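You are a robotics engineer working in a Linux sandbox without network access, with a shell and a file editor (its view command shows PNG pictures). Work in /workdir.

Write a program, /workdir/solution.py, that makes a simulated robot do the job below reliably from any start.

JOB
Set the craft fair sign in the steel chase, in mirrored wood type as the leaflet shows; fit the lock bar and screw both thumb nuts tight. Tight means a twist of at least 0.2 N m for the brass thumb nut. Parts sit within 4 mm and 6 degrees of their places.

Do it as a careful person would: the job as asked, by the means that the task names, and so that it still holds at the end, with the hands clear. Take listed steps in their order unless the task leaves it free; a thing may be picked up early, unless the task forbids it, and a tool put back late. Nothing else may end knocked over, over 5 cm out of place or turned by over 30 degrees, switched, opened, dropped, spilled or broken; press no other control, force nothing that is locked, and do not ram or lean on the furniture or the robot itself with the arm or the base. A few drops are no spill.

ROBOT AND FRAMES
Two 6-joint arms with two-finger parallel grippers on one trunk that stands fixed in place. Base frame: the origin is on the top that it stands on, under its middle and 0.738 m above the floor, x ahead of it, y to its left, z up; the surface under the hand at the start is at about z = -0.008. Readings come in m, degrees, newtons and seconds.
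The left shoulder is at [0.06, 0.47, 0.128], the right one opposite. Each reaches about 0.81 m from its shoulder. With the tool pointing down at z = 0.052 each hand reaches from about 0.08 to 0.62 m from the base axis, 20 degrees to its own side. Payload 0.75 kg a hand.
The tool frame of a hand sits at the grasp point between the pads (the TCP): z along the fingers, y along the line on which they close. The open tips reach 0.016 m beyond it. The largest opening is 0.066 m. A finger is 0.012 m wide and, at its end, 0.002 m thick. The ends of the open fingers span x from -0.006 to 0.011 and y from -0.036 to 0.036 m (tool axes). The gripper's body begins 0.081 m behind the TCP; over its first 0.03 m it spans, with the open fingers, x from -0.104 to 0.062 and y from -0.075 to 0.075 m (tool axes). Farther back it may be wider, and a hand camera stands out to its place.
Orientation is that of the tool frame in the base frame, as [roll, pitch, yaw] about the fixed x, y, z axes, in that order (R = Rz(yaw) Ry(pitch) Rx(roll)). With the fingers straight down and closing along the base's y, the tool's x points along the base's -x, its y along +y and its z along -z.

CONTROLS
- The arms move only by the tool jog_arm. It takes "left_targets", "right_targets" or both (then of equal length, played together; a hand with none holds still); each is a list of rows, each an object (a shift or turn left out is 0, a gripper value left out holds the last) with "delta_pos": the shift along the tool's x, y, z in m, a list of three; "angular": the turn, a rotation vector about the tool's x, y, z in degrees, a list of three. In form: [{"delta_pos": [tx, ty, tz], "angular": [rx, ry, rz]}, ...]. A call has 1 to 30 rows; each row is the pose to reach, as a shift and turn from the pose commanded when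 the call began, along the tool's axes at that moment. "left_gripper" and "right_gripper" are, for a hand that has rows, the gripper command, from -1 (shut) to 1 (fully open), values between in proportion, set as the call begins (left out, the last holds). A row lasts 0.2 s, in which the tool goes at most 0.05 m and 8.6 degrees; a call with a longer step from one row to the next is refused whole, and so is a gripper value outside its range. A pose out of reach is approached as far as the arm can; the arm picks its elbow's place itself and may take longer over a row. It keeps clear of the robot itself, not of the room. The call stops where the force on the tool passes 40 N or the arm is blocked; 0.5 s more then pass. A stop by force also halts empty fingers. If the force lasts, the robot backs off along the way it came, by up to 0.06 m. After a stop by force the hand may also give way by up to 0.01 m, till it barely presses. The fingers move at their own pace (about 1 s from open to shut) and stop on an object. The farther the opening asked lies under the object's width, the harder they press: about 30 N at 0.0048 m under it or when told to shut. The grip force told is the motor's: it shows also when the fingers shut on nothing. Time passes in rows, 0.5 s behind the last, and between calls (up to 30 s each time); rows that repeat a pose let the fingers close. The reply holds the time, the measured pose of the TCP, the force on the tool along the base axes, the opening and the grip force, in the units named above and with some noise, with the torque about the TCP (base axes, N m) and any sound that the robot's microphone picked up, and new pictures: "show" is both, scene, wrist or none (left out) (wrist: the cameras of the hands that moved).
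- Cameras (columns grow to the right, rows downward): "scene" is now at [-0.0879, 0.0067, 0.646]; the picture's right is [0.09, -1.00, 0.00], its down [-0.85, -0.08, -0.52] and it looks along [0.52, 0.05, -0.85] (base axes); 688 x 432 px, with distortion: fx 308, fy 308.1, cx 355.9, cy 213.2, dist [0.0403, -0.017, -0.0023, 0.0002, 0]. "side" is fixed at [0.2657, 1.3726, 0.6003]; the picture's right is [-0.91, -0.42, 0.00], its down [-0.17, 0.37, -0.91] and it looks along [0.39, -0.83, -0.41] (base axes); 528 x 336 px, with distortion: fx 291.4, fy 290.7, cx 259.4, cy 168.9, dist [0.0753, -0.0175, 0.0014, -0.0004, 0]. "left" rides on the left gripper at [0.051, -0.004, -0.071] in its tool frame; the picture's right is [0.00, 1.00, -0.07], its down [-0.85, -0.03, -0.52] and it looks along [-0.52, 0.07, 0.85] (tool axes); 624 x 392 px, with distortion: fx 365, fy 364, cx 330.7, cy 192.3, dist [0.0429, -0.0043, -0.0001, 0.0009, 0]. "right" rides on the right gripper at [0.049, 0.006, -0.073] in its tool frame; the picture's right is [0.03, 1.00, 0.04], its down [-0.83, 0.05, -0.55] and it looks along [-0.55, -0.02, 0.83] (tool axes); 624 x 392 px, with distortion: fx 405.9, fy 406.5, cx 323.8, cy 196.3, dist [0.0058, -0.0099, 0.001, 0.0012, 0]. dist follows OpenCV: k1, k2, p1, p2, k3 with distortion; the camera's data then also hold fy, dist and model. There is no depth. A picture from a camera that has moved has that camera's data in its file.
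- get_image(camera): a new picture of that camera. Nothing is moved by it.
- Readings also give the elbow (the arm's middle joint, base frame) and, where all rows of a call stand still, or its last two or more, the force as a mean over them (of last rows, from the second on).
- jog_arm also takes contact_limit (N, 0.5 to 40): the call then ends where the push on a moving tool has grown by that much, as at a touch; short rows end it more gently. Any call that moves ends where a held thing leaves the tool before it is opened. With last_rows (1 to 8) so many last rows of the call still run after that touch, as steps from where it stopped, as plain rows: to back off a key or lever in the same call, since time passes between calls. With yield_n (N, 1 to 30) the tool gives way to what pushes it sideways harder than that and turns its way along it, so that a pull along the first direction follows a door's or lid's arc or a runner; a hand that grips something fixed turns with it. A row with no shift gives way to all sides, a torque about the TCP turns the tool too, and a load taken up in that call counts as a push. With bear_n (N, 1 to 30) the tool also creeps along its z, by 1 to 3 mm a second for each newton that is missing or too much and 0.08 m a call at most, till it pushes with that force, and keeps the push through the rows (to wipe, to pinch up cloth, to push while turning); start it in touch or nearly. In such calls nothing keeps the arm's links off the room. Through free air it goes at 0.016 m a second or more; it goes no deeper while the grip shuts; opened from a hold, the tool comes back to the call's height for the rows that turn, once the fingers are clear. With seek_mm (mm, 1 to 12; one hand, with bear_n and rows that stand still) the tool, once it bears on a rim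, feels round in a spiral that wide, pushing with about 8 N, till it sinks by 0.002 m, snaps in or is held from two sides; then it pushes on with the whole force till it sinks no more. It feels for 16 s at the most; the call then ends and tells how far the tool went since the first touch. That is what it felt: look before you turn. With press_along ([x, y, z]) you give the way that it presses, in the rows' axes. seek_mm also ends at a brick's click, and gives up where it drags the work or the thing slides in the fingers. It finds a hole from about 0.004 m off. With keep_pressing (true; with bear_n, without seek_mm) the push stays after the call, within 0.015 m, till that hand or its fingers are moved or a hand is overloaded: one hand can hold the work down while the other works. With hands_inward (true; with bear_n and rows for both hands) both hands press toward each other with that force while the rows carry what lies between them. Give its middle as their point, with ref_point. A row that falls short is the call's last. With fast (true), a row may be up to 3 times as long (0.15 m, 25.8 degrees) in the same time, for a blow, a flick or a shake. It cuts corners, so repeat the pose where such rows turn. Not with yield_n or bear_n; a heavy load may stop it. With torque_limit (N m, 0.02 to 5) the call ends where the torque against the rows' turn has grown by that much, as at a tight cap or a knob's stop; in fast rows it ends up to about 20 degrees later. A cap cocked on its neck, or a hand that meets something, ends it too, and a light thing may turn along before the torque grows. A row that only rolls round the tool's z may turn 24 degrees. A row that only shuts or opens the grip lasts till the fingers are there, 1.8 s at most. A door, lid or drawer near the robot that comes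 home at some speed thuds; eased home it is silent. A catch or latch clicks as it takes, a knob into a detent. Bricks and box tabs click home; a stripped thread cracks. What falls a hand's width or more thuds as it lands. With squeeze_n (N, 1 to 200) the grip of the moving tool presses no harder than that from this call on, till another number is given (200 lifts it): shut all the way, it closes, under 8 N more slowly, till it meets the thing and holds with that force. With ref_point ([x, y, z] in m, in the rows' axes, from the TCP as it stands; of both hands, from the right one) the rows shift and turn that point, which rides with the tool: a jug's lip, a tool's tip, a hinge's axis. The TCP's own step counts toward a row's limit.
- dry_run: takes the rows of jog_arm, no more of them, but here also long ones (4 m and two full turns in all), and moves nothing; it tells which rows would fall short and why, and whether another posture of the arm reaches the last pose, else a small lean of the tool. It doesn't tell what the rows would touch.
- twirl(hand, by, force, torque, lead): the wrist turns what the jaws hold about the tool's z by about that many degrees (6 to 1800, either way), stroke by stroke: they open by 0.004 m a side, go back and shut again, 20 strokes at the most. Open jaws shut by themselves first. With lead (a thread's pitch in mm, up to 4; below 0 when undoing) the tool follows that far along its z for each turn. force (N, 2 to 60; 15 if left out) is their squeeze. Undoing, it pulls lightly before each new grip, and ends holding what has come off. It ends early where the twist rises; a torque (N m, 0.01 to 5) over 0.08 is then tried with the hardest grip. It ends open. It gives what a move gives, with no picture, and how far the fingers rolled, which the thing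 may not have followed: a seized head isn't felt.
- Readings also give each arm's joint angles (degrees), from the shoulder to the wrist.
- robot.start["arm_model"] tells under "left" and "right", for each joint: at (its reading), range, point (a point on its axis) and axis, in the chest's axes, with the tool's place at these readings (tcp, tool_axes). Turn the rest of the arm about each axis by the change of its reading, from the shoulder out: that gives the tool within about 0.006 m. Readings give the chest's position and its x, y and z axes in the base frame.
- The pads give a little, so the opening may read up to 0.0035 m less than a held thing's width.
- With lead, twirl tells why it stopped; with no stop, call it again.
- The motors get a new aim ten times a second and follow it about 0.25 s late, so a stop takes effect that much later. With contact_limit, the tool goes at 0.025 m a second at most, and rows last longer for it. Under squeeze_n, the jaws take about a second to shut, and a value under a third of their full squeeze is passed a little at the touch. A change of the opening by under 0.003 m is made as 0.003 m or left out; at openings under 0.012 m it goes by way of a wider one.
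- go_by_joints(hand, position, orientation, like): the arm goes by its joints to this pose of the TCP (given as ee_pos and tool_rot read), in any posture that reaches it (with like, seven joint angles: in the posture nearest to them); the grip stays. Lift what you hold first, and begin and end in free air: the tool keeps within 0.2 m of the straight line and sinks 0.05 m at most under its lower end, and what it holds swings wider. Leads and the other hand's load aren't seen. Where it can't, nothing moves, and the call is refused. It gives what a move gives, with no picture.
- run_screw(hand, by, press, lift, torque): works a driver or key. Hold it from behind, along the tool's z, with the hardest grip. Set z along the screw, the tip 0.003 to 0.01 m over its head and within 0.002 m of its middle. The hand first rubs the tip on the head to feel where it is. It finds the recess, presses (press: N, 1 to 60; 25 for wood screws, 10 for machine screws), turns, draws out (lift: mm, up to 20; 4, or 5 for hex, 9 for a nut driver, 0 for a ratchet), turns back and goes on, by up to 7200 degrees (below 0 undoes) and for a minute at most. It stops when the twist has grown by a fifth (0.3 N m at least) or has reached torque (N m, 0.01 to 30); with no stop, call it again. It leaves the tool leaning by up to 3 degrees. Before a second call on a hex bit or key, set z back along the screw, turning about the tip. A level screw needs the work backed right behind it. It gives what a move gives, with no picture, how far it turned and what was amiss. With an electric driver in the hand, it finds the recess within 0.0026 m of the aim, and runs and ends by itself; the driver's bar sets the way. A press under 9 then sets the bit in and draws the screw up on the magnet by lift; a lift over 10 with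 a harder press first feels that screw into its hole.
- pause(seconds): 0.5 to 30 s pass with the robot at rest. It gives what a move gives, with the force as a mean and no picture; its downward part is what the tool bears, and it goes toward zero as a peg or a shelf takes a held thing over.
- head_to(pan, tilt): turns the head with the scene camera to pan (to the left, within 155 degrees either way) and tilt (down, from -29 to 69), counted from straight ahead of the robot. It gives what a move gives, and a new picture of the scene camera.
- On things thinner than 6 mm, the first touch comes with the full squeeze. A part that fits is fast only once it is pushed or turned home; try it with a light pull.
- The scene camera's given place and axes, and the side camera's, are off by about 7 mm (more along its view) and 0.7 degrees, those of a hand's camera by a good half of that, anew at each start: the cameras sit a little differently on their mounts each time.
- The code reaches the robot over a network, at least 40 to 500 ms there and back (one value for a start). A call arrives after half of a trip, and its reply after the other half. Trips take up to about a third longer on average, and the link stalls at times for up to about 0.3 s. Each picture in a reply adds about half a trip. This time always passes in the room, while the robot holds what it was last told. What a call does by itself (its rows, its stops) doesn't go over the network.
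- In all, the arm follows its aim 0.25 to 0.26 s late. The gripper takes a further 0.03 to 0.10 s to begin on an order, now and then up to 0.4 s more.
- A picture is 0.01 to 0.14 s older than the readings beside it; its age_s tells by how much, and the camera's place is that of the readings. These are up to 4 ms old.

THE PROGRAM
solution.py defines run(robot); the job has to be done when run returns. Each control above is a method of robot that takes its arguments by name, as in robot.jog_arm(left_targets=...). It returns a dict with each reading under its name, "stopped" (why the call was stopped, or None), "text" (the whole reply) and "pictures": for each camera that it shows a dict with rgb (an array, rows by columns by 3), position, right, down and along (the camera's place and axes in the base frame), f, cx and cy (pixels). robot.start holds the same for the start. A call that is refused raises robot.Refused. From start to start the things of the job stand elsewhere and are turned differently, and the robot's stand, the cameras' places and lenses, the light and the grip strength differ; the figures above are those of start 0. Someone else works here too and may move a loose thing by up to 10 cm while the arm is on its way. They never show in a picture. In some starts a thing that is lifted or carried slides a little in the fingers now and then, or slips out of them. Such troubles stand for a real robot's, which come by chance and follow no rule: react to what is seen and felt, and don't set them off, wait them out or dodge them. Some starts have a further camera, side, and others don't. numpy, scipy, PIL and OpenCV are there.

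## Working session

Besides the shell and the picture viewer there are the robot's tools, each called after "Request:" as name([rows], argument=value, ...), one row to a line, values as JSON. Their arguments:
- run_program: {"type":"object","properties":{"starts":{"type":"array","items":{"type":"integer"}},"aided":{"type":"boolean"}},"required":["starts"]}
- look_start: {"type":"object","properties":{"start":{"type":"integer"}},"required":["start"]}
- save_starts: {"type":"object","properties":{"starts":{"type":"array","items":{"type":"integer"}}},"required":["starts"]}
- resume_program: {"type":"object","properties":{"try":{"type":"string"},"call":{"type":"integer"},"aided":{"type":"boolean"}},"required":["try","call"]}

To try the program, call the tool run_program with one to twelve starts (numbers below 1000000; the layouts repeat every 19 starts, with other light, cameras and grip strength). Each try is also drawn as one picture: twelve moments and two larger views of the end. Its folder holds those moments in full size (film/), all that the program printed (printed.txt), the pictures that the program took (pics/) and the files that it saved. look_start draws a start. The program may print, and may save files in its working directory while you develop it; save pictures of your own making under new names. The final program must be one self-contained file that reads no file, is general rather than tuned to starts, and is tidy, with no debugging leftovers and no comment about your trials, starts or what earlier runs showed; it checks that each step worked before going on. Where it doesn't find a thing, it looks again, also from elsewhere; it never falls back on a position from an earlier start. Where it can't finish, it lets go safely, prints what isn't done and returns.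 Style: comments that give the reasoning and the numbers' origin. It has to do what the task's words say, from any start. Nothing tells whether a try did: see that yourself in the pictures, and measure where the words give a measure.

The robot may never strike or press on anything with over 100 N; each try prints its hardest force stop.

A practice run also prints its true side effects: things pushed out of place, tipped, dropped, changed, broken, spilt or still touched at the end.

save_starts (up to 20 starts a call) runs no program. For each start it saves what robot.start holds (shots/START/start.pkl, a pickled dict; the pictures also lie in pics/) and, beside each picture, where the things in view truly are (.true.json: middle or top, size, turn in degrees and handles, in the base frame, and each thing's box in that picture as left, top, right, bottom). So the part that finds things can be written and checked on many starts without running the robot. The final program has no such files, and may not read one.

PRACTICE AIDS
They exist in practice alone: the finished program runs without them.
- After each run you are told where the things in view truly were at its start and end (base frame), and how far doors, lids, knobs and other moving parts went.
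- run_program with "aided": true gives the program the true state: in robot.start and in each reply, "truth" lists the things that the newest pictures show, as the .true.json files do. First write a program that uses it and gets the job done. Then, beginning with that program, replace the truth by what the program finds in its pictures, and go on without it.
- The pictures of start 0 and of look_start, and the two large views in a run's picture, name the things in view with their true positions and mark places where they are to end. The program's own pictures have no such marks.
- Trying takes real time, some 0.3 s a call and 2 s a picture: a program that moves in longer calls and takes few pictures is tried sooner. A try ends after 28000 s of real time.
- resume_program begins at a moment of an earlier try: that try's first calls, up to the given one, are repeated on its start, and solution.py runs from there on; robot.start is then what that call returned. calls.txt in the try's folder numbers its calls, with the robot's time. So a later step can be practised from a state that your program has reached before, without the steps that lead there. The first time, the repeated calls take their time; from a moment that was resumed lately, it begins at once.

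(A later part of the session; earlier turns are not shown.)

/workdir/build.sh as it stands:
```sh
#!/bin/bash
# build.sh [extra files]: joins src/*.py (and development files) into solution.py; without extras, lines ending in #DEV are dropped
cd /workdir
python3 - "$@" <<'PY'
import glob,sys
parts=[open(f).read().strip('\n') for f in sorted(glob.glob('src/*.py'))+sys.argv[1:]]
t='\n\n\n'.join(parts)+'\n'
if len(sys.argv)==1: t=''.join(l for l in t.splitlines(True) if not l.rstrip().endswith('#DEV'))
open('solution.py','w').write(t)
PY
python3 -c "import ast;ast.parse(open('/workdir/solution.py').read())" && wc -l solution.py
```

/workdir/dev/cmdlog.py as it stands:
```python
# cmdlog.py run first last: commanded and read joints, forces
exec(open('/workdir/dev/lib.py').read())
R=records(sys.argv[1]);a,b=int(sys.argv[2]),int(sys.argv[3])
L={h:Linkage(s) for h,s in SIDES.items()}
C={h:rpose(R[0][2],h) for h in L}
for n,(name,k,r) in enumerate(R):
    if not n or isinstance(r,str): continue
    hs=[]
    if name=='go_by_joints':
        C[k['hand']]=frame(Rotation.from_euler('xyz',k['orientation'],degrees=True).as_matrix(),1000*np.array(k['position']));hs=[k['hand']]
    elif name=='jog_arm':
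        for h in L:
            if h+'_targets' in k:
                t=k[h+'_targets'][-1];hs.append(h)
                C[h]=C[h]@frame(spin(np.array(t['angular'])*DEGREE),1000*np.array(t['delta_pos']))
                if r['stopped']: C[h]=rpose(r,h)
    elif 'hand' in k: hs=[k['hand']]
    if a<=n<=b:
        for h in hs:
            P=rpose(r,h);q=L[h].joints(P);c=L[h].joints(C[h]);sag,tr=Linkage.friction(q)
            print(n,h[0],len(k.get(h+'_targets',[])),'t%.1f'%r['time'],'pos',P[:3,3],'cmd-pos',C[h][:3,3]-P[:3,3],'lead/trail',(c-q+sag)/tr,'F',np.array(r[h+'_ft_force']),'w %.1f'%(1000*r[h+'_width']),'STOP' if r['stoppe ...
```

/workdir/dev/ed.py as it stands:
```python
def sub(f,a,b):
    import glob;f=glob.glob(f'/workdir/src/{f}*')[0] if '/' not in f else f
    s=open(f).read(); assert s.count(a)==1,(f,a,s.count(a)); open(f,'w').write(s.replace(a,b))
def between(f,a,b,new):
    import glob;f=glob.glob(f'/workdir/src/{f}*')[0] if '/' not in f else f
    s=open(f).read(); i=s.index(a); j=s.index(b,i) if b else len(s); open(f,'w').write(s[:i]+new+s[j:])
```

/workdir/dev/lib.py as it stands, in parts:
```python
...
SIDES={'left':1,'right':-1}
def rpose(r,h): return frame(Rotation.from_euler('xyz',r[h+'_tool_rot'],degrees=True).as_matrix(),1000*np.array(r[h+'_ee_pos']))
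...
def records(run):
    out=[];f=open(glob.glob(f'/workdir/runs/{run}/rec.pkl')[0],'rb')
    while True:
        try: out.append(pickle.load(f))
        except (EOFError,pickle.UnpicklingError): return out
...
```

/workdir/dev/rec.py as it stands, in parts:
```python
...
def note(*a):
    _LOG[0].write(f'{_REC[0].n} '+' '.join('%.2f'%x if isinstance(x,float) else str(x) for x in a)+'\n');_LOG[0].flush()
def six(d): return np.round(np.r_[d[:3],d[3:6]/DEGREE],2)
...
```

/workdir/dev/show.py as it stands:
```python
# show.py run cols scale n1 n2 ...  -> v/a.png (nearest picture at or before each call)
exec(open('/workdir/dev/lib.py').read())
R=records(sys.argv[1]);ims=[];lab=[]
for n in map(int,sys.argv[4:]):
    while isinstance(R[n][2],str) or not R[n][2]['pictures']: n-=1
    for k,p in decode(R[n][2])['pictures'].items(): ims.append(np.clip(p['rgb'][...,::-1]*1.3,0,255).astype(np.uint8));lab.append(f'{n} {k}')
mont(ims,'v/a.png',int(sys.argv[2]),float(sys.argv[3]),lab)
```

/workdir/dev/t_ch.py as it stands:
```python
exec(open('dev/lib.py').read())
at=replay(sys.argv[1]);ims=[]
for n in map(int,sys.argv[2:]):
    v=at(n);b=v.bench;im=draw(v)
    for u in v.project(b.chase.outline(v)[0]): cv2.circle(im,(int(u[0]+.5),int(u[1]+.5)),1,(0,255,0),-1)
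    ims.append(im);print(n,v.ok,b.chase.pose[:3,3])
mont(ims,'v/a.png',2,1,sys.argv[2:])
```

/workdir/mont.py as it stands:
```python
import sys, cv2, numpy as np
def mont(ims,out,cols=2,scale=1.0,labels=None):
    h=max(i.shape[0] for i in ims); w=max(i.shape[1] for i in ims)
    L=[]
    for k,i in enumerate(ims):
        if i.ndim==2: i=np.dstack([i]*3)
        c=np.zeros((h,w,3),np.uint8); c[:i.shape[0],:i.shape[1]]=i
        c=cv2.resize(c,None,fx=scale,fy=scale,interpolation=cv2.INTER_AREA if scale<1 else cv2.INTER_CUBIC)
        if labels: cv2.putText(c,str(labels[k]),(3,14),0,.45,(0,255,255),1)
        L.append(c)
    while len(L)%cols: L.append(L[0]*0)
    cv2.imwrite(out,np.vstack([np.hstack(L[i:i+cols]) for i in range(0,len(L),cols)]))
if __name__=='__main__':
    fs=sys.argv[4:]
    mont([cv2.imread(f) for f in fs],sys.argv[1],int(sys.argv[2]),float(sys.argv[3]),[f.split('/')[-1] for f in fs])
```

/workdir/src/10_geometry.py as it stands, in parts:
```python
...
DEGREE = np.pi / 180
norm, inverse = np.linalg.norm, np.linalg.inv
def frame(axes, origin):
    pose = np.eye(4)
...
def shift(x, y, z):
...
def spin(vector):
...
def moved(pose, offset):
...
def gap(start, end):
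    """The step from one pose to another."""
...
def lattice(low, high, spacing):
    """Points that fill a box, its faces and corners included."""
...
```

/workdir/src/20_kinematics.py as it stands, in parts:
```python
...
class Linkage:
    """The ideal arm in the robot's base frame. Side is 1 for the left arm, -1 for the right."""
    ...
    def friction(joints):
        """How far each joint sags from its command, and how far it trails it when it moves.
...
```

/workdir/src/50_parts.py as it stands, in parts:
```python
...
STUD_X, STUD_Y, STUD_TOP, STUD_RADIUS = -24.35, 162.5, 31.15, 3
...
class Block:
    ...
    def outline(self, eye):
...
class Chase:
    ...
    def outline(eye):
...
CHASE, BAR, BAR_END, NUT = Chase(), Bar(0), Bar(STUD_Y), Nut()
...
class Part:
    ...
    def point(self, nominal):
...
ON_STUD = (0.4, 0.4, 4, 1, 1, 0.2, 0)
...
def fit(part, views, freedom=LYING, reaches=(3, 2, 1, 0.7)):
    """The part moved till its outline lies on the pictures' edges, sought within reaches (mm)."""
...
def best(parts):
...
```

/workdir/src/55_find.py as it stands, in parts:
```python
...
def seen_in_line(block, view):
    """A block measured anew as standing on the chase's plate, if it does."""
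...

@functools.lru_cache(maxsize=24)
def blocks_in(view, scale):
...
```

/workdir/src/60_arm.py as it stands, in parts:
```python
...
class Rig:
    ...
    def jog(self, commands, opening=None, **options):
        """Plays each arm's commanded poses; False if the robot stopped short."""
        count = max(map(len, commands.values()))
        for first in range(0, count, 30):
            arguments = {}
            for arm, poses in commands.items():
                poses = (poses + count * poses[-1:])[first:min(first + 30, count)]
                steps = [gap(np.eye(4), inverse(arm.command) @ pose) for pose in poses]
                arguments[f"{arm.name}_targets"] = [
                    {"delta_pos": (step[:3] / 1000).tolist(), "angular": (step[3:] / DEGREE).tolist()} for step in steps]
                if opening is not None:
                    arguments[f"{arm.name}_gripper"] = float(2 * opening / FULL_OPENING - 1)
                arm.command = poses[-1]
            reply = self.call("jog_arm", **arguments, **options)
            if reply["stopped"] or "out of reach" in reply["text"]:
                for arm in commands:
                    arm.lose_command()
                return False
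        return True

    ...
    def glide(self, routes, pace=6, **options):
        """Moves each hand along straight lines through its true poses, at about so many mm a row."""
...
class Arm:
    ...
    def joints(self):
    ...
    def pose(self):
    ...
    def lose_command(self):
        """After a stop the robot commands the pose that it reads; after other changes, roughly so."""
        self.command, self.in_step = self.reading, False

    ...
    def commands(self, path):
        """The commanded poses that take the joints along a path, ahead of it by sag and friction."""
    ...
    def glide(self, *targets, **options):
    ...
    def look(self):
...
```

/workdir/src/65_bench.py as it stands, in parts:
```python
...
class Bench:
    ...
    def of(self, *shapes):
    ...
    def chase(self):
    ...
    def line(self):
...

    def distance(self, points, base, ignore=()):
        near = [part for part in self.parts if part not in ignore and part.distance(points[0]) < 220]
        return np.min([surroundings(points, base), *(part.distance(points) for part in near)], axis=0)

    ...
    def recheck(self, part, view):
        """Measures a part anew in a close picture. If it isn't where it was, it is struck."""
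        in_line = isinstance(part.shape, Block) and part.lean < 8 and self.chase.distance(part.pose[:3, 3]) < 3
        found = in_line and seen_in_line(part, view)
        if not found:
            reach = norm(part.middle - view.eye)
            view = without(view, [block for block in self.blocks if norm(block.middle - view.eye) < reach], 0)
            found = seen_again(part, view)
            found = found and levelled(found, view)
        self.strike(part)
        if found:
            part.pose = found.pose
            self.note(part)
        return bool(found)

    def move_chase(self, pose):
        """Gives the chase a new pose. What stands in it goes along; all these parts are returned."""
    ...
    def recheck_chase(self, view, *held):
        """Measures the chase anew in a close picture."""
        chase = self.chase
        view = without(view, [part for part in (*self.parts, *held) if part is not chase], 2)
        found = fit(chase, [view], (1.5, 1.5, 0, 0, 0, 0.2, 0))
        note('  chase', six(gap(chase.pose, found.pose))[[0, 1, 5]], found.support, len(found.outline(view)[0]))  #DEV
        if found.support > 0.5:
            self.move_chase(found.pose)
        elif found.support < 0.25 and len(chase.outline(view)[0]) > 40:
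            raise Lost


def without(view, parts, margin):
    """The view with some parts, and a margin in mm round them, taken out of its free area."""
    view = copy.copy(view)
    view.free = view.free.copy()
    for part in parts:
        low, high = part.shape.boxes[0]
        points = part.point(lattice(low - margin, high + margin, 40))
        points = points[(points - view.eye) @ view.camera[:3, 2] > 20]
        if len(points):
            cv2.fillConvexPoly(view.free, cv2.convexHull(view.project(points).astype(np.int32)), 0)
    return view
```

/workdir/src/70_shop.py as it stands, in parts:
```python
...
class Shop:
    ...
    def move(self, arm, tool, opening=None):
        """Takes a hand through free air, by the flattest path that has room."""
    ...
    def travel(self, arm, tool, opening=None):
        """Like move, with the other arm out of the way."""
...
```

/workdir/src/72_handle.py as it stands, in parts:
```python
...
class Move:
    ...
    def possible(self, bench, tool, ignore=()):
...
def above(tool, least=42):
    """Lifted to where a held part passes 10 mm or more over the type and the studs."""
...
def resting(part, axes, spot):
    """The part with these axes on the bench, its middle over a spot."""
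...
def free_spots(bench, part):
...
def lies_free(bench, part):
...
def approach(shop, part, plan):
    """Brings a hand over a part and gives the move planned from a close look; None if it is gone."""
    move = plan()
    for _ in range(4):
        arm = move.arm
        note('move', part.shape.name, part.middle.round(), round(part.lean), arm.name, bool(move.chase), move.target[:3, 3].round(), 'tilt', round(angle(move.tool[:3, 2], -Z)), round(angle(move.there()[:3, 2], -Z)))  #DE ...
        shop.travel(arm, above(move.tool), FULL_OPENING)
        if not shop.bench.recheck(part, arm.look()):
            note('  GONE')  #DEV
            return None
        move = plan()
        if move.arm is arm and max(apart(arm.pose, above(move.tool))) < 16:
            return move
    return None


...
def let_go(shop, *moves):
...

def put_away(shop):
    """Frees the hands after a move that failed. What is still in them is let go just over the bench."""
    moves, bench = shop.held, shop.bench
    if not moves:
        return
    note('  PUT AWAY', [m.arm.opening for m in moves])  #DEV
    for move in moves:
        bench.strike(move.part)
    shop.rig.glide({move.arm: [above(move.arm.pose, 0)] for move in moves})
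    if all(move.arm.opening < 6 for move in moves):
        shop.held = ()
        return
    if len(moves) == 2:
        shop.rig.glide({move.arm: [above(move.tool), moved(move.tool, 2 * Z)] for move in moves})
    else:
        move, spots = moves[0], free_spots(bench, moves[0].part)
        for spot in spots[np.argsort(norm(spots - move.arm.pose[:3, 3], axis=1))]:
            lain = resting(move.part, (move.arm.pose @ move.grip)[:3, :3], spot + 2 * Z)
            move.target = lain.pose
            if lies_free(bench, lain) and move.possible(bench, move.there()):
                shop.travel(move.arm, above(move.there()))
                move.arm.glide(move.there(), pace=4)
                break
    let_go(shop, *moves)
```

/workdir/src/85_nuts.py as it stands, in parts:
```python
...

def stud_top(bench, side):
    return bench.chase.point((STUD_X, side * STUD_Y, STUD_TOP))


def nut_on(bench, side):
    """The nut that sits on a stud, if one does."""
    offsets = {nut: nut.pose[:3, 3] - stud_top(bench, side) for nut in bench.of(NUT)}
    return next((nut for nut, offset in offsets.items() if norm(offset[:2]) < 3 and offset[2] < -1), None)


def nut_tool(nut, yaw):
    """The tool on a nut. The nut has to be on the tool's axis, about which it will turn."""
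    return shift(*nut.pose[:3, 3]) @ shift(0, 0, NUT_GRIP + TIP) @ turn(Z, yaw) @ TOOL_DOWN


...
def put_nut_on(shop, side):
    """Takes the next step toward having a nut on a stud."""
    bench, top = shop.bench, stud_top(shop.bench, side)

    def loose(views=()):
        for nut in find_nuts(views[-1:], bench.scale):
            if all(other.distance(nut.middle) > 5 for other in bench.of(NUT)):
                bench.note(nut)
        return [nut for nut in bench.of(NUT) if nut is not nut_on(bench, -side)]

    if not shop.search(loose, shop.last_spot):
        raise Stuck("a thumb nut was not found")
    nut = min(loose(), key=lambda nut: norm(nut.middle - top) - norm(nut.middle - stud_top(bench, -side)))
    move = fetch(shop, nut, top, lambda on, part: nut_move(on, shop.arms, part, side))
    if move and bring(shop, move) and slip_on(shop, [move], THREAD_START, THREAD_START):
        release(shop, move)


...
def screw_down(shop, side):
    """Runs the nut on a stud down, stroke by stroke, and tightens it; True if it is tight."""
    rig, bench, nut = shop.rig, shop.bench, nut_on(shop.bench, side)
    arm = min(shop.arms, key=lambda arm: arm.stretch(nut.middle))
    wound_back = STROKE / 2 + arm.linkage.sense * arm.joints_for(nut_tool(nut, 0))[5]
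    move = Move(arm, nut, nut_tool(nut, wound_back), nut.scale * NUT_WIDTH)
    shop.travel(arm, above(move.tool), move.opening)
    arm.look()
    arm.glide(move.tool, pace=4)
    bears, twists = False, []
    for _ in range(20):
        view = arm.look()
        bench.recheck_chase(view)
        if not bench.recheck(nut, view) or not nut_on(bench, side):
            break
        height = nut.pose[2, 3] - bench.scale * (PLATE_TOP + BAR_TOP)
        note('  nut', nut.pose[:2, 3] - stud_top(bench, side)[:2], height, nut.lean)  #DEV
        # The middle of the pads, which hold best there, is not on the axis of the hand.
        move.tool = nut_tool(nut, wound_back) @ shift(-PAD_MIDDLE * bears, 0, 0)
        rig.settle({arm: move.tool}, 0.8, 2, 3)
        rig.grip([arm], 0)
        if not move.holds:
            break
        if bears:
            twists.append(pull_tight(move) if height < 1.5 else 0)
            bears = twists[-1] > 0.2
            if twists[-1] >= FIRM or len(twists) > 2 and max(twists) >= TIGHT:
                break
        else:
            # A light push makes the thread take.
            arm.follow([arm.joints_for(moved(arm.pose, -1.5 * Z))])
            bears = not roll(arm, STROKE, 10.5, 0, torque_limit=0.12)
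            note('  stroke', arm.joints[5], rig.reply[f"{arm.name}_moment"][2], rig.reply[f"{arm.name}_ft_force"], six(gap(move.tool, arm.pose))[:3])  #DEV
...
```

```bash
cd /workdir && cat > dev/jlog.py <<'E'
# jlog.py run first last: per call, change of command and of reading for each joint
exec(open('/workdir/dev/lib.py').read())
def jlog(run):
    R=records(run);L={h:Linkage(s) for h,s in SIDES.items()};C={h:rpose(R[0][2],h) for h in L};last=R[0][2];out=[]
    for n,(name,k,r) in enumerate(R):
        if not n or isinstance(r,str): continue
        if name=='go_by_joints': C[k['hand']]=frame(Rotation.from_euler('xyz',k['orientation'],degrees=True).as_matrix(),1000*np.array(k['position']))
        elif name=='jog_arm':
            for h in L:
                if h+'_targets' in k:
                    rows=[C[h]]+[C[h]@frame(spin(np.array(t['angular'])*DEGREE),1000*np.array(t['delta_pos'])) for t in k[h+'_targets']]
                    C[h]=rpose(r,h) if r['stopped'] else rows[-1]
                    out.append(dict(n=n,h=h,c=np.array([L[h].joints(p) for p in rows]),q0=L[h].joints(rpose(last,h)),q=L[h].joints(rpose(r,h)),t=r['time'],t0=last['time'],stop=bool(r['stopped']) or 'out of reach' in r['text'],F=np.array(r[h+'_ft_force']),M=np.array(r[h+'_moment']),w=1000*r[h+'_width'],pos=rpose(r,h)[:3,3],pos0=rpose(last,h)[:3,3],ja=r.get(h+'_joint angles')))
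        last=r
    return out
if __name__=='__main__' and len(sys.argv)>3:
    for e in jlog(sys.argv[1]):
        if int(sys.argv[2])<=e['n']<=int(sys.argv[3]):
            sag,tr=Linkage.friction(e['q'])
            print(e['n'],e['h'][0],len(e['c'])-1,'dc',(e['c'][-1]-e['c'][0])[:5],'dq',(e['q']-e['q0'])[:5],'lead',(e['c'][-1]-e['q']+sag)[:5],'dp',(e['pos']-e['pos0']).round(1))
E
python3 dev/jlog.py 020_start0 360 402
```

```text
360 r 22 dc [ 34.68  69.3  -64.94   0.26  -4.78] dq [ 34.11  69.7  -65.21   0.36  -4.62] lead [ 0.39  0.27  0.33 -0.02  0.18] dp [ 154.7  345.6 -169. ]
361 r 1 dc [-0.39 -0.27 -0.33  0.02 -0.18] dq [ 0.01  0.32 -1.14 -0.06  0.25] lead [-0.01 -0.32  1.14  0.06 -0.25] dp [2.1 2.  2.7]
362 r 2 dc [ 0.01  0.32 -1.14 -0.06  0.25] dq [-0.01  0.03 -0.06 -0.08 -0.03] lead [ 0.01 -0.03  0.06  0.08  0.03] dp [ 0.5 -0.1  0. ]
363 r 14 dc [ 0.34  1.87  9.4  -0.3  -9.64] dq [ 0.04  1.59  8.04 -0.32 -9.2 ] lead [ 0.31  0.25  1.41  0.1  -0.42] dp [ -0.9  -2.  -57.6]
364 r 1 dc [-0.31 -0.25 -1.41  0.76  1.31] dq [ 0.02  0.13 -0.97  0.56  1.41] lead [-0.02 -0.13  0.97  0.29 -0.52] dp [-2.2  0.9  3.9]
365 r 1 dc [ 0.34 -1.72  1.94 -0.76 -1.58] dq [ 0.01 -0.38  1.8  -0.32 -1.81] lead [ 0.31 -1.48  1.11 -0.14 -0.29] dp [ 0.1 -1.4 -5.7]
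366 r 1 dc [ 0.13 -0.5   0.15  0.14  0.77] dq [ 0.06 -0.04 -0.02 -0.13  0.86] lead [ 0.37 -1.94  1.28  0.13 -0.37] dp [-2.1 -1.9  0.6]
367 r 1 dc [-0.37  1.94 -1.28  0.37 -0.67] dq [ 0.02 -0.07 -0.29  0.16 -0.65] lead [-0.02  0.07  0.29  0.34 -0.39] dp [2.1 3.1 2. ]
368 r 1 dc [ 0.02 -0.07 -0.29  0.13  1.02] dq [-0.04  0.08 -0.77  0.3   0.8 ] lead [ 0.04 -0.07  0.77  0.17 -0.16] dp [-0.1  0.8  3.3]
369 r 2 dc [-0.04  0.07 -0.77 -0.17  0.16] dq [-0.05  0.1  -0.9  -0.05  0.38] lead [ 0.05 -0.1   0.9   0.05 -0.38] dp [2.2 1.2 3.6]
370 r 9 dc [ 0.25 -3.03 -6.89 -0.46  8.77] dq [ 0.04 -1.02 -7.02 -0.45  8.73] lead [ 0.27 -2.11  1.04  0.05 -0.34] dp [-0.3 -1.9 46.7]
371 r 25 dc [ 17.85 -23.44  40.27   0.48 -15.79] dq [ 17.62 -24.34  40.28   0.59 -15.88] lead [ 0.5  -1.47  1.02 -0.06 -0.25] dp [-186.3   10.8   13.8]
372 r 1 dc [-0.5   1.47 -1.02  0.06  0.25] dq [-0.12  0.06 -0.13 -0.04 -0.15] lead [ 0.12 -0.06  0.13  0.04  0.15] dp [1.5 0.5 0.1]
373 r 10 dc [ 0.73  2.03  4.27 -1.2  -5.12] dq [ 0.28  1.76  3.25 -0.8  -4.37] lead [ 0.57  0.21  1.14 -0.37 -0.6 ] dp [ -1.   -3.3 -30.4]
374 r 1 dc [-0.57 -0.21 -1.14  0.37  0.6 ] dq [-0.01  0.08 -0.21 -0.2   0.06] lead [ 0.01 -0.08  0.21  0.2  -0.06] dp [1.  0.4 0.3]
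375 r 1 dc [ 0.39 -1.32  1.2   0.46 -0.73] dq [-0.   -0.    0.41  0.54 -0.34] lead [ 0.4  -1.4   1.    0.13 -0.45] dp [-2.  -0.1 -1.9]
376 r 1 dc [-0.4   1.4  -1.    0.48  1.14] dq [-0.11 -0.05 -0.01  0.32  0.39] lead [0.11 0.05 0.01 0.29 0.3 ] dp [-0.7 -1.   0.6]
377 r 1 dc [-0.11 -0.05 -0.01  0.38  0.08] dq [-0.07  0.01 -0.03  0.1   0.05] lead [ 0.07 -0.01  0.03  0.57  0.32] dp [ 0.2 -0.1  0.1]
378 r 1 dc [-0.07  0.01 -0.03  0.44  0.07] dq [-0.09  0.01 -0.18  0.77  0.45] lead [ 0.09 -0.01  0.18  0.24 -0.06] dp [-1.9  0.4  1. ]
379 r 1 dc [-0.09  0.01 -0.18 -0.54 -0.31] dq [-0.21  0.01 -0.05 -0.09 -0.3 ] lead [ 0.21 -0.01  0.05 -0.2  -0.06] dp [2.4 0.3 0.1]
380 r 6 dc [ 0.14  1.12  1.24  0.2  -1.37] dq [-0.08  0.23  0.09 -0.15 -0.78] lead [ 0.43  0.89  1.21  0.15 -0.65] dp [ 2.   1.2 -2.4]
381 r 4 dc [ 0.54 -2.53 -0.05 -1.34  0.95] dq [ 0.6  -0.31  0.37 -1.16  0.14] lead [ 0.37 -1.33  0.79 -0.03  0.17] dp [-1.9 -1.6  0.6]
382 r 1 dc [-0.37  1.33 -0.79  0.03 -0.17] dq [-0.03 -0.   -0.   -0.03 -0.21] lead [0.03 0.   0.   0.03 0.21] dp [0.7 0.5 0. ]
383 r 1 dc [-0.03 -0.   -0.    0.78  0.59] dq [-0.16  0.02 -0.08  0.45  0.32] lead [ 0.16 -0.02  0.08  0.37  0.48] dp [-0.5 -0.5  0.3]
384 r 1 dc [-0.16  0.02 -0.08  0.57  0.33] dq [-0.08 -0.05  0.07  0.71  0.45] lead [ 0.08  0.05 -0.07  0.22  0.36] dp [-2.4 -0.8  0.3]
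385 r 1 dc [-0.08 -0.05  0.07 -0.22 -0.83] dq [-0.12  0.05 -0.12 -0.03 -0.15] lead [ 0.12 -0.05  0.12  0.03 -0.31] dp [1.5 0.5 0.1]
386 r 1 dc [-0.12  0.05 -0.12  0.49  0.67] dq [-0.12 -0.02  0.03  0.23 -0.02] lead [ 0.12  0.02 -0.03  0.29  0.38] dp [ 0.2 -0.1  0.1]
387 r 1 dc [-0.12 -0.02  0.03  0.41  0.1 ] dq [-0.27  0.03 -0.04  0.7   0.19] lead [ 0.27 -0.03  0.04 -0.    0.29] dp [-0.3 -0.2  0.2]
388 r 6 dc [ 0.02  1.34  0.82  0.   -1.54] dq [-0.13  0.14  0.05 -0.02 -0.72] lead [ 0.43  1.17  0.81  0.02 -0.53] dp [ 2.   1.3 -1.5]
389 r 4 dc [ 0.63 -3.23  1.21 -1.54 -1.09] dq [ 0.56 -0.49  0.79 -1.39 -1.04] lead [ 0.49 -1.58  1.23 -0.14 -0.58] dp [ 0.  -0.4 -0.3]
390 r 1 dc [-0.49  1.58 -1.23  0.14  0.58] dq [-0.    0.04 -0.11 -0.17 -0.08] lead [ 0.   -0.04  0.11  0.17  0.08] dp [0.9 0.5 0.2]
391 r 1 dc [ 0.44 -1.55  1.64  0.4  -1.25] dq [-0.02 -0.37  0.64  0.1  -0.8 ] lead [ 0.46 -1.23  1.12  0.47 -0.37] dp [-0.2 -0.2 -0.2]
392 r 1 dc [ 0.28 -0.42  0.69  0.3  -0.13] dq [ 0.28 -0.34  0.7   0.28 -0.18] lead [ 0.47 -1.32  1.11  0.49 -0.32] dp [-4.1 -1.1 -0.6]
393 r 1 dc [-0.47 -0.16 -1.64 -0.49  0.79] dq [-0.2  -0.21 -0.21  0.05  0.25] lead [ 0.2  -1.27 -0.32 -0.05  0.23] dp [ 1.5 -0.1  2.7]
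394 r 1 dc [-0.2   1.27  0.32  0.65  0.19] dq [-0.06  0.03 -0.27  0.42  0.6 ] lead [ 0.06 -0.03  0.27  0.18 -0.18] dp [-1.1 -0.1  1.2]
395 r 1 dc [ 0.38  0.03  0.54 -0.81 -0.69] dq [ 0.   -0.02  0.08 -0.63 -0.79] lead [ 0.44  0.02  0.73  0.   -0.08] dp [ 2.9  1.1 -0.4]
396 r 7 dc [ 0.08  0.91  1.1  -0.   -1.73] dq [-0.01  0.22  0.37  0.03 -1.22] lead [ 0.53  0.71  1.46 -0.03 -0.59] dp [ 1.   1.7 -3.6]
397 r 4 dc [-0.12 -1.76 -2.06  0.32  2.47] dq [ 0.03 -0.02 -0.85  0.23  2.01] lead [ 0.37 -1.03  0.26  0.06 -0.13] dp [-2.1 -1.5  4.4]
398 r 1 dc [-0.37  1.03 -0.26 -0.06  0.13] dq [ 0.03  0.07 -0.2  -0.17 -0.02] lead [-0.03 -0.07  0.2   0.17  0.02] dp [0.8 0.8 0.4]
399 r 1 dc [ 0.03 -1.88  3.08  0.55 -3.49] dq [-0.11 -0.52  1.88  0.37 -2.83] lead [ 0.11 -1.44  1.39  0.35 -0.64] dp [ 0.   0.2 -5. ]
400 r 1 dc [-0.11  1.44 -1.39  0.43  1.73] dq [-0.09 -0.02 -0.2   0.55  1.14] lead [ 0.09  0.02  0.2   0.23 -0.05] dp [-2.3 -1.9  1.3]
401 r 6 dc [-0.09  1.26  0.72 -0.23 -1.24] dq [-0.18  0.21 -0.12 -0.06 -0.51] lead [ 0.18  1.07  1.04  0.06 -0.78] dp [ 2.5  1.2 -1.1]
402 r 4 dc [ 0.4  -2.88  0.66 -0.54 -0.3 ] dq [ 0.   -0.47  0.78 -0.39 -0.76] lead [ 0.57 -1.34  0.92 -0.1  -0.32] dp [ 0.6 -1.6 -0.1]
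```

```bash
cd /workdir && cat > dev/t_lead.py <<'E'
import sys
_a=sys.argv[1:];sys.argv=sys.argv[:1]
exec(open('/workdir/dev/jlog.py').read())
W,H=430,110;rows=[]
for j in range(5):
    row=[]
    for run in _a:
        J=globals().setdefault('J'+run,None) or jlog(run);globals()['J'+run]=J
        for h in SIDES:
            im=np.full((H,W,3),255,np.uint8);k=[60,18,30,60,60][j];cv2.line(im,(0,H//2),(W,H//2),(200,200,200),1)
            for e in J:
                if e['h']==h and not e['stop']:
                    dq=(e['q']-e['q0'])[j];lead=(e['c'][-1]-e['q']+Linkage.friction(e['q'])[0])[j]
                    if abs(dq)>.15: cv2.circle(im,(int(e['n']*W/700),int(H/2-k*lead)),1,(0,0,255) if dq>0 else (255,0,0),-1)
            cv2.putText(im,f'{run} {h} j{j+1} +-{H/2/k:.1f}',(2,10),0,.35,(0,0,0));cv2.rectangle(im,(0,0),(W-1,H-1),(0,0,0));row.append(im)
    rows.append(np.hstack(row))
cv2.imwrite('v/a.png',np.vstack(rows))
E
python3 dev/t_lead.py 020_start0 020_start4; grep -a "  >" runs/020_start0/notes.txt | cut -c1-220 | head
```

```text
345   > jog_arm stopped in row 9 (left hand): the torque grew by the amount asked; the commanded pose is now the measured one
```

View /workdir/v/a.png

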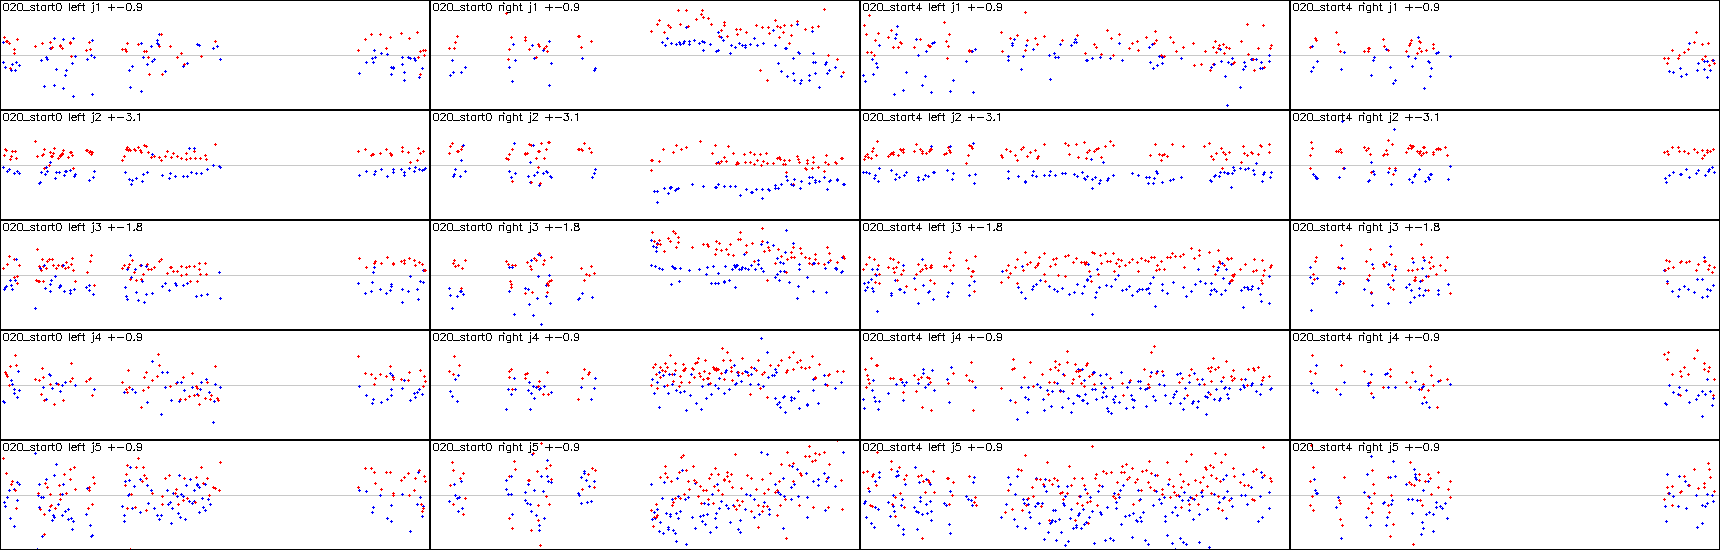

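```bash
cd /workdir && awk '$1>=259 && $1<=366' runs/020_start4/notes.txt | grep -a "chase" | cut -c1-60 | paste - - | head -12; awk '$1>=380' runs/020_start4/notes.txt | grep -av "unread\|search\|chase\|held\|over stud" | head -60 | cut -c1-100 | paste - -;  python3 dev/t_ch.py 020_start4 279 282 322 336
```

```text
259   chase [0.19 0.04 0.02] 0.91 64	260   chase [-0.22 -0.14 -0.01] 0.90 57
271   chase [0.28 0.13 0.03] 0.92 61	273   chase [0.03 0.06 0.03] 0.85 38
279   chase [-0.06 -0.    0.04] 0.76 31	282   chase [-0.02 -0.04 -0.02] 0.91 54
290   chase [ 0.36 -0.18  0.05] 0.40 61	292   chase [ 0.02 -0.07  0.05] 0.34 45
295   chase [-0.02 -0.06  0.05] 0.44 44	302   chase [0.38 0.04 0.04] 0.34 48
309   chase [ 0.29 -0.05  0.04] 0.34 48	317   chase [ 0.13 -0.12  0.03] 0.29 47
322   chase [0.21 0.   0.04] 0.33 44	330   chase [0.34 0.   0.03] 0.32 46
336   chase [0.35 0.   0.03] 0.32 47	342   chase [0.31 0.   0.03] 0.33 47
350   chase [0.23 0.   0.04] 0.33 47	355   chase [0.2  0.   0.03] 0.31 47
363   chase [0.32 0.   0.02] 0.32 48	
384   placed True [-0.34  0.54  0.    0.   -0.   -0.  ]	384 move thumb nut [51. 30.  8.] 0 left True [-68. 163.  27.] tilt 0 0
388   down [-1.08  0.36 -1.76]	389   shut -0.4 [-0.98  0.56 -2.16] 33.1
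400   on stud [ 1.07 -0.51 -0.17]	408   on stud [0.29 0.61 0.11]
412   on stud [ 0.95 -0.56 -0.09]	420   on stud [0.19 1.02 0.32]
426   on stud [ 0.03 -0.72  0.3 ]	433   on stud [ 0.42 -0.99 -0.23]
438   on stud [ 0.46 -0.08 -0.02]	443   on stud [-0.29 -0.69 -0.07]
451   on stud [ 1.36 -0.14 -0.19]	459   on stud [ 0.19 -0.24  0.04]
465   on stud [ 0.62 -0.64  0.25]	469   on stud [0.23 1.69 0.33]
469   PUT AWAY [23.400000000000002]	486 move thumb nut [-125.  165.    8.] 0 left True [-68. 163.  27.] tilt 0 0
490   down [-0.22 -0.23 -1.48]	491   shut -0.2 [-0.33 -0.03 -1.58] 33.1
500   on stud [ 0.62 -0.34  0.02]	505   on stud [0.15 0.24 0.73]
509   on stud [ 0.88 -0.26  0.3 ]	514   on stud [0.21 0.11 0.47]
522   on stud [-0.07 -0.18 -0.06]	526   on stud [ 0.84 -1.17 -0.26]
531   on stud [0.71 0.18 0.61]	539   on stud [ 0.76 -1.4   0.79]
545   on stud [ 1.08 -0.29  1.1 ]	553   on stud [0.7  0.41 0.07]
561   on stud [-0.17 -2.84  0.07]	569   on stud [1.15 0.42 0.65]
569   PUT AWAY [23.400000000000002]	691 end: sim 1422.90 real 1249.03 cpu 74.88
279 True [-43.58   0.16  -0.  ]
282 True [-43.63   0.16  -0.  ]
322 True [-43.65   0.12  -0.  ]
336 True [-43.65   0.12  -0.  ]
```

View /workdir/v/a.png

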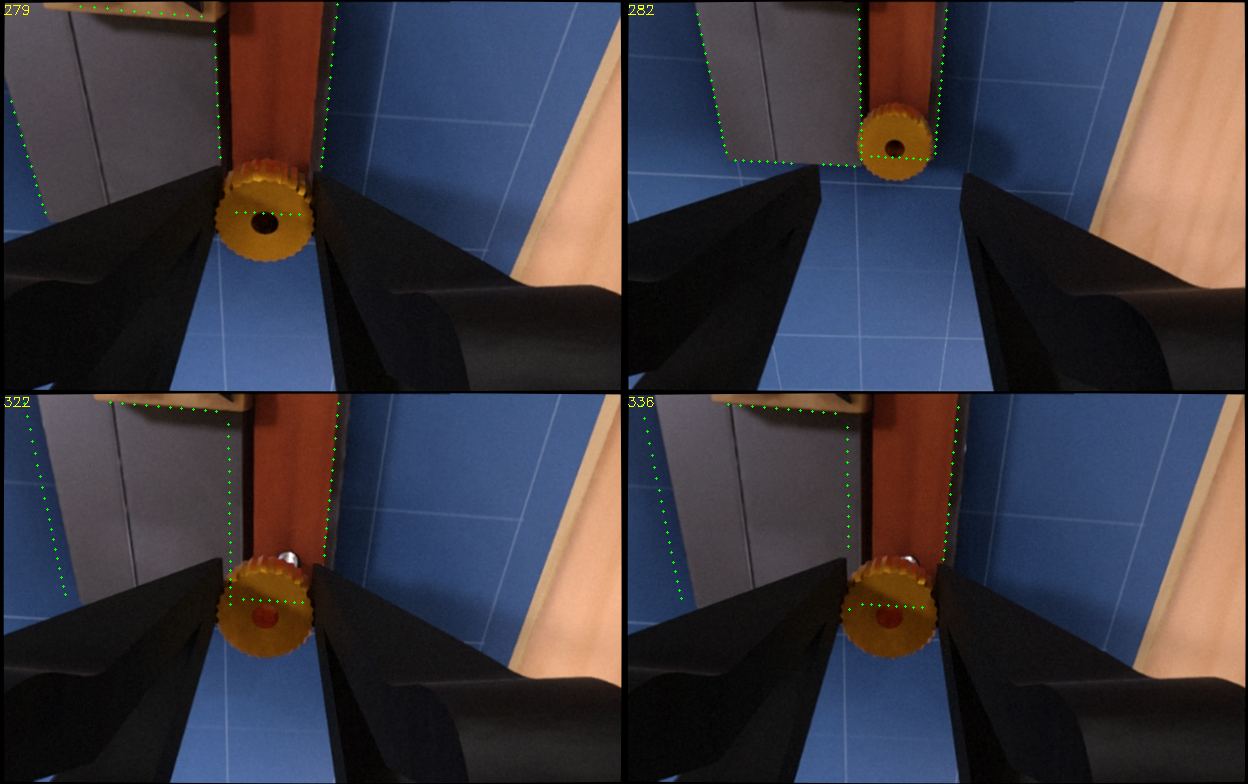

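```bash
cd /workdir && awk '$1>=465 && $1<=490' runs/020_start4/notes.txt | grep -av unread | cut -c1-90; python3 dev/cmdlog.py 020_start4 469 476 | cut -c1-60,135-; python3 dev/cmdlog.py 020_start4 569 575 | cut -c1-60,135-; python3 dev/show.py 020_start4 3 0.6 468 478 568 578 580 584
```

```text
465   on stud [ 0.62 -0.64  0.25]
467   held [-0.14 -0.03  0.14  0.1  -0.05 -0.  ] 0.88
467   chase [ 0.66 -0.    0.02] 0.34 47
468   over stud [0.6  1.35 2.95]
469   on stud [0.23 1.69 0.33]
469   PUT AWAY [23.400000000000002]
474 search [-68. 164.   0.]
476 search [-108.  166.    0.]
478 search [-38. 208.   0.]
480 search [-110.  212.    0.]
482 search [-98.  72.   0.]
484 search [-172.  158.    0.]
486 search [-176.  204.    0.]
486 move thumb nut [-125.  165.    8.] 0 left True [-68. 163.  27.] tilt 0 0
490   down [-0.22 -0.23 -1.48]
469 l 6 t896.5 pos [293.7 231.   50.1] cmd-pos [ 1.23 -0.79  w 23.4 
470 l 7 t898.5 pos [293.  231.3  76.3] cmd-pos [ 3.68 -4.14  w 23.4 
471 l 2 t901.0 pos [293.2 231.   76.5] cmd-pos [ 1.66 -1.82  w 35.4 
472 l 11 t903.8 pos [294.  231.7 116.9] cmd-pos [ 1.96 -2.98] w 35.4 
473 l 23 t909.2 pos [299.1 207.8 211.5] cmd-pos [ 1.42 -0.96] w 65.9 
474 l 1 t910.1 pos [299.5 208.3 211.6] cmd-pos [-0.21 -0.68  w 65.9 
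475 l 5 t912.5 pos [265.7 208.6 207.4] cmd-pos [-4.04  0.25 9 
476 l 1 t913.4 pos [266.2 209.4 207.4] cmd-pos [-0.25 -1.04  w 65.9 
569 l 6 t1037.9 pos [294.7 229.2  50.7] cmd-pos [ 0.25  0.36] w 23.4 
570 l 7 t1039.9 pos [293.4 228.8  76.1] cmd-pos [ 4.25 -3.52] w 23.4 
571 l 2 t1042.6 pos [293.6 228.   76.1] cmd-pos [ 1.66 -1.34] w 35.4 
572 l 11 t1045.5 pos [293.7 228.2 116.7] cmd-pos [ 2.75 -2.48] w 35.4 
573 l 23 t1050.9 pos [298.9 205.8 209.8] cmd-pos [ 1.57 -1.0 ] w 65.9 
574 l 1 t1051.7 pos [299.3 205.8 210.2] cmd-pos [-0.2 -0.2   65.9 
575 l 5 t1054.2 pos [265.2 202.7 204. ] cmd-pos [-2.81 -0.29] w 65.9 
```

View /workdir/v/a.png

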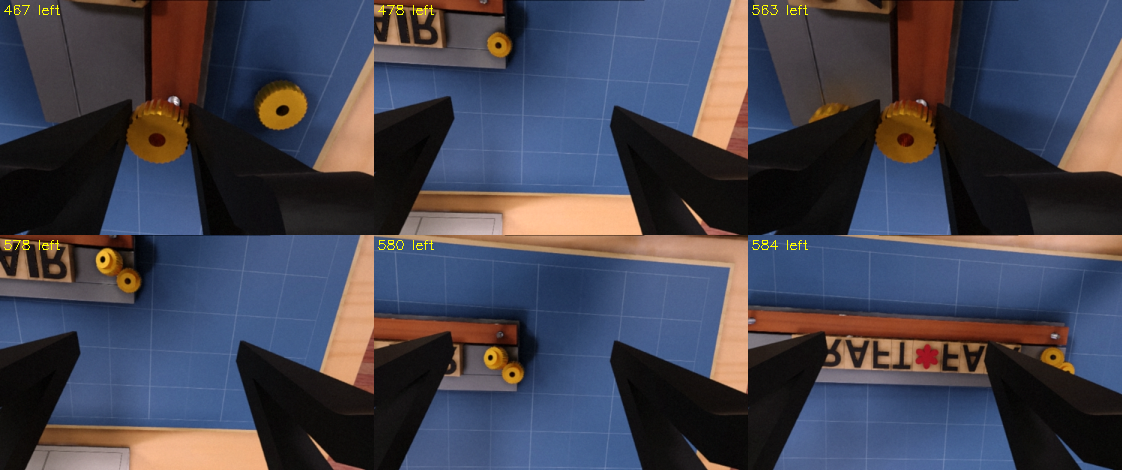

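```bash
cd /workdir && python3 - <<'E'
exec(open('dev/ed.py').read())
sub('60','''                for arm in commands:
                    arm.lose_command()''','''                for arm in self.arms if reply["stopped"] else commands:
                    arm.lose_command()''')
sub('60','"""After a stop the robot commands the pose that it reads; after other changes, roughly so."""','"""After a stop both arms are commanded to where they are; after a row out of reach, roughly so."""')
sub('55','''@functools.lru_cache(maxsize=24)''','''def seen_on_stud(nut, top, view):
    """A nut measured anew as sitting on a stud, if it does. That tells its height far better."""
    guesses = (replace(nut, pose=shift(*top) @ shift(0, 0, -depth)) for depth in (4, 8, 11))
    found = best(fit(guess, [view], ON_STUD) for guess in guesses)
    return found if found.support > 0.7 else None


@functools.lru_cache(maxsize=24)''')
sub('65','''    def distance(self, points, base, ignore=()):''','''    def stud_top(self, side):
        return self.chase.point((STUD_X, side * STUD_Y, STUD_TOP))

    def nut_on(self, side):
        """The nut that sits on a stud, if one does."""
        offsets = {nut: nut.pose[:3, 3] - self.stud_top(side) for nut in self.of(NUT)}
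        return next((nut for nut, offset in offsets.items() if norm(offset[:2]) < 4 and offset[2] < -1.5), None)

    def distance(self, points, base, ignore=()):''')
sub('65','''        in_line = isinstance(part.shape, Block) and part.lean < 8 and self.chase.distance(part.pose[:3, 3]) < 3
        found = in_line and seen_in_line(part, view)
        if not found:
''','''        found = None
        if isinstance(part.shape, Block) and part.lean < 8 and self.chase.distance(part.pose[:3, 3]) < 3:
            found = seen_in_line(part, view)
        for side in (1, -1):
            if part is self.nut_on(side):
                found = seen_on_stud(part, self.stud_top(side), view)
        if not found:
''')
between('65','        if found.support > 0.5:\n            self.move_chase','def without','''        if len(chase.outline(view)[0]) > 30 and found.support < 0.6:
            # It may have been pushed, and have turned about its other end.
            guesses = (replace(chase, pose=chase.pose @ shift(*offset)) for offset in lattice((-8, -8, 0), (8, 8, 0), 8))
            found = best([found, *(fit(guess, [view], (8, 8, 0, 0, 0, 2, 0), (6, 4, 2, 1, 0.7)) for guess in guesses)])
            note('  CHASE', six(gap(chase.pose, found.pose))[[0, 1, 5]], found.support)  #DEV
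            if found.support < 0.5:
                raise Lost
        if found.support > 0.6:
            self.move_chase(found.pose)


''')
between('85','def stud_top','def nut_tool','')
s=open('src/85_nuts.py').read()
s=s.replace('stud_top(shop.bench, ','shop.bench.stud_top(').replace('stud_top(bench, ','bench.stud_top(').replace('nut_on(shop.bench, ','shop.bench.nut_on(').replace(' nut_on(bench, ',' bench.nut_on(').replace('if height < 1.5','if height < 2.5')
open('src/85_nuts.py','w').write(s)
sub('72','''        if not shop.bench.recheck(part, arm.look()):
''','''        view = arm.look()
        if shop.bench.chase.distance(part.middle) < 20:
            shop.bench.recheck_chase(view)
        if not shop.bench.recheck(part, view):
''')
between('72','    if len(moves) == 2:\n        shop.rig.glide({move.arm: [above(move.tool), moved',None,'''    if len(moves) == 2:
        shop.rig.glide({move.arm: [above(move.tool), moved(move.tool, 2 * Z)] for move in moves})
    else:
        tool = next(set_down_poses(bench, moves[0]), moves[0].tool)
        shop.travel(moves[0].arm, above(tool))
        moves[0].arm.glide(tool, pace=4)
    let_go(shop, *moves)
''')
sub('72','''def put_away(shop):''','''def set_down_poses(bench, move):
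    """The tool's poses that hold a part, turned as it is, just over a free spot; the nearest first."""
    spots, hand = free_spots(bench, move.part), move.arm.pose
    for height, spot in itertools.product((2, 6, 12), spots[np.argsort(norm(spots - hand[:3, 3], axis=1))[:120]]):
        lain = resting(move.part, (hand @ move.grip)[:3, :3], spot + height * Z)
        if lies_free(bench, lain) and move.possible(bench, lain.pose @ inverse(move.grip)):
            yield lain.pose @ inverse(move.grip)


def put_away(shop):''')
E
grep -n "nut_on\|stud_top" src/8* dev/*.py | cut -c1-140; ./build.sh dev/rec.py
```

```text
src/85_nuts.py:31:        target = frame(axes, bench.stud_top(side) - THREAD_START * Z)
src/85_nuts.py:37:def put_nut_on(shop, side):
src/85_nuts.py:39:    bench, top = shop.bench, shop.bench.stud_top(side)
src/85_nuts.py:45:        return [nut for nut in bench.of(NUT) if nut is not bench.nut_on(-side)]
src/85_nuts.py:49:    nut = min(loose(), key=lambda nut: norm(nut.middle - top) - norm(nut.middle - bench.stud_top(-side)))
src/85_nuts.py:78:    rig, bench, nut = shop.rig, shop.bench, shop.bench.nut_on(side)
src/85_nuts.py:89:        if not bench.recheck(nut, view) or not bench.nut_on(side):
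src/85_nuts.py:92:        note('  nut', nut.pose[:2, 3] - bench.stud_top(side)[:2], height, nut.lean)  #DEV
src/85_nuts.py:116:        if not shop.bench.nut_on(side):
src/85_nuts.py:117:            put_nut_on(shop, side)
dev/t_plan.py:46:        top=stud_top(b,side);nut=min([n for n in b.of(NUT) if n is not nut_on(b,-side)],key=lambda n:norm(n.middle-top)-nor
2491 solution.py
```

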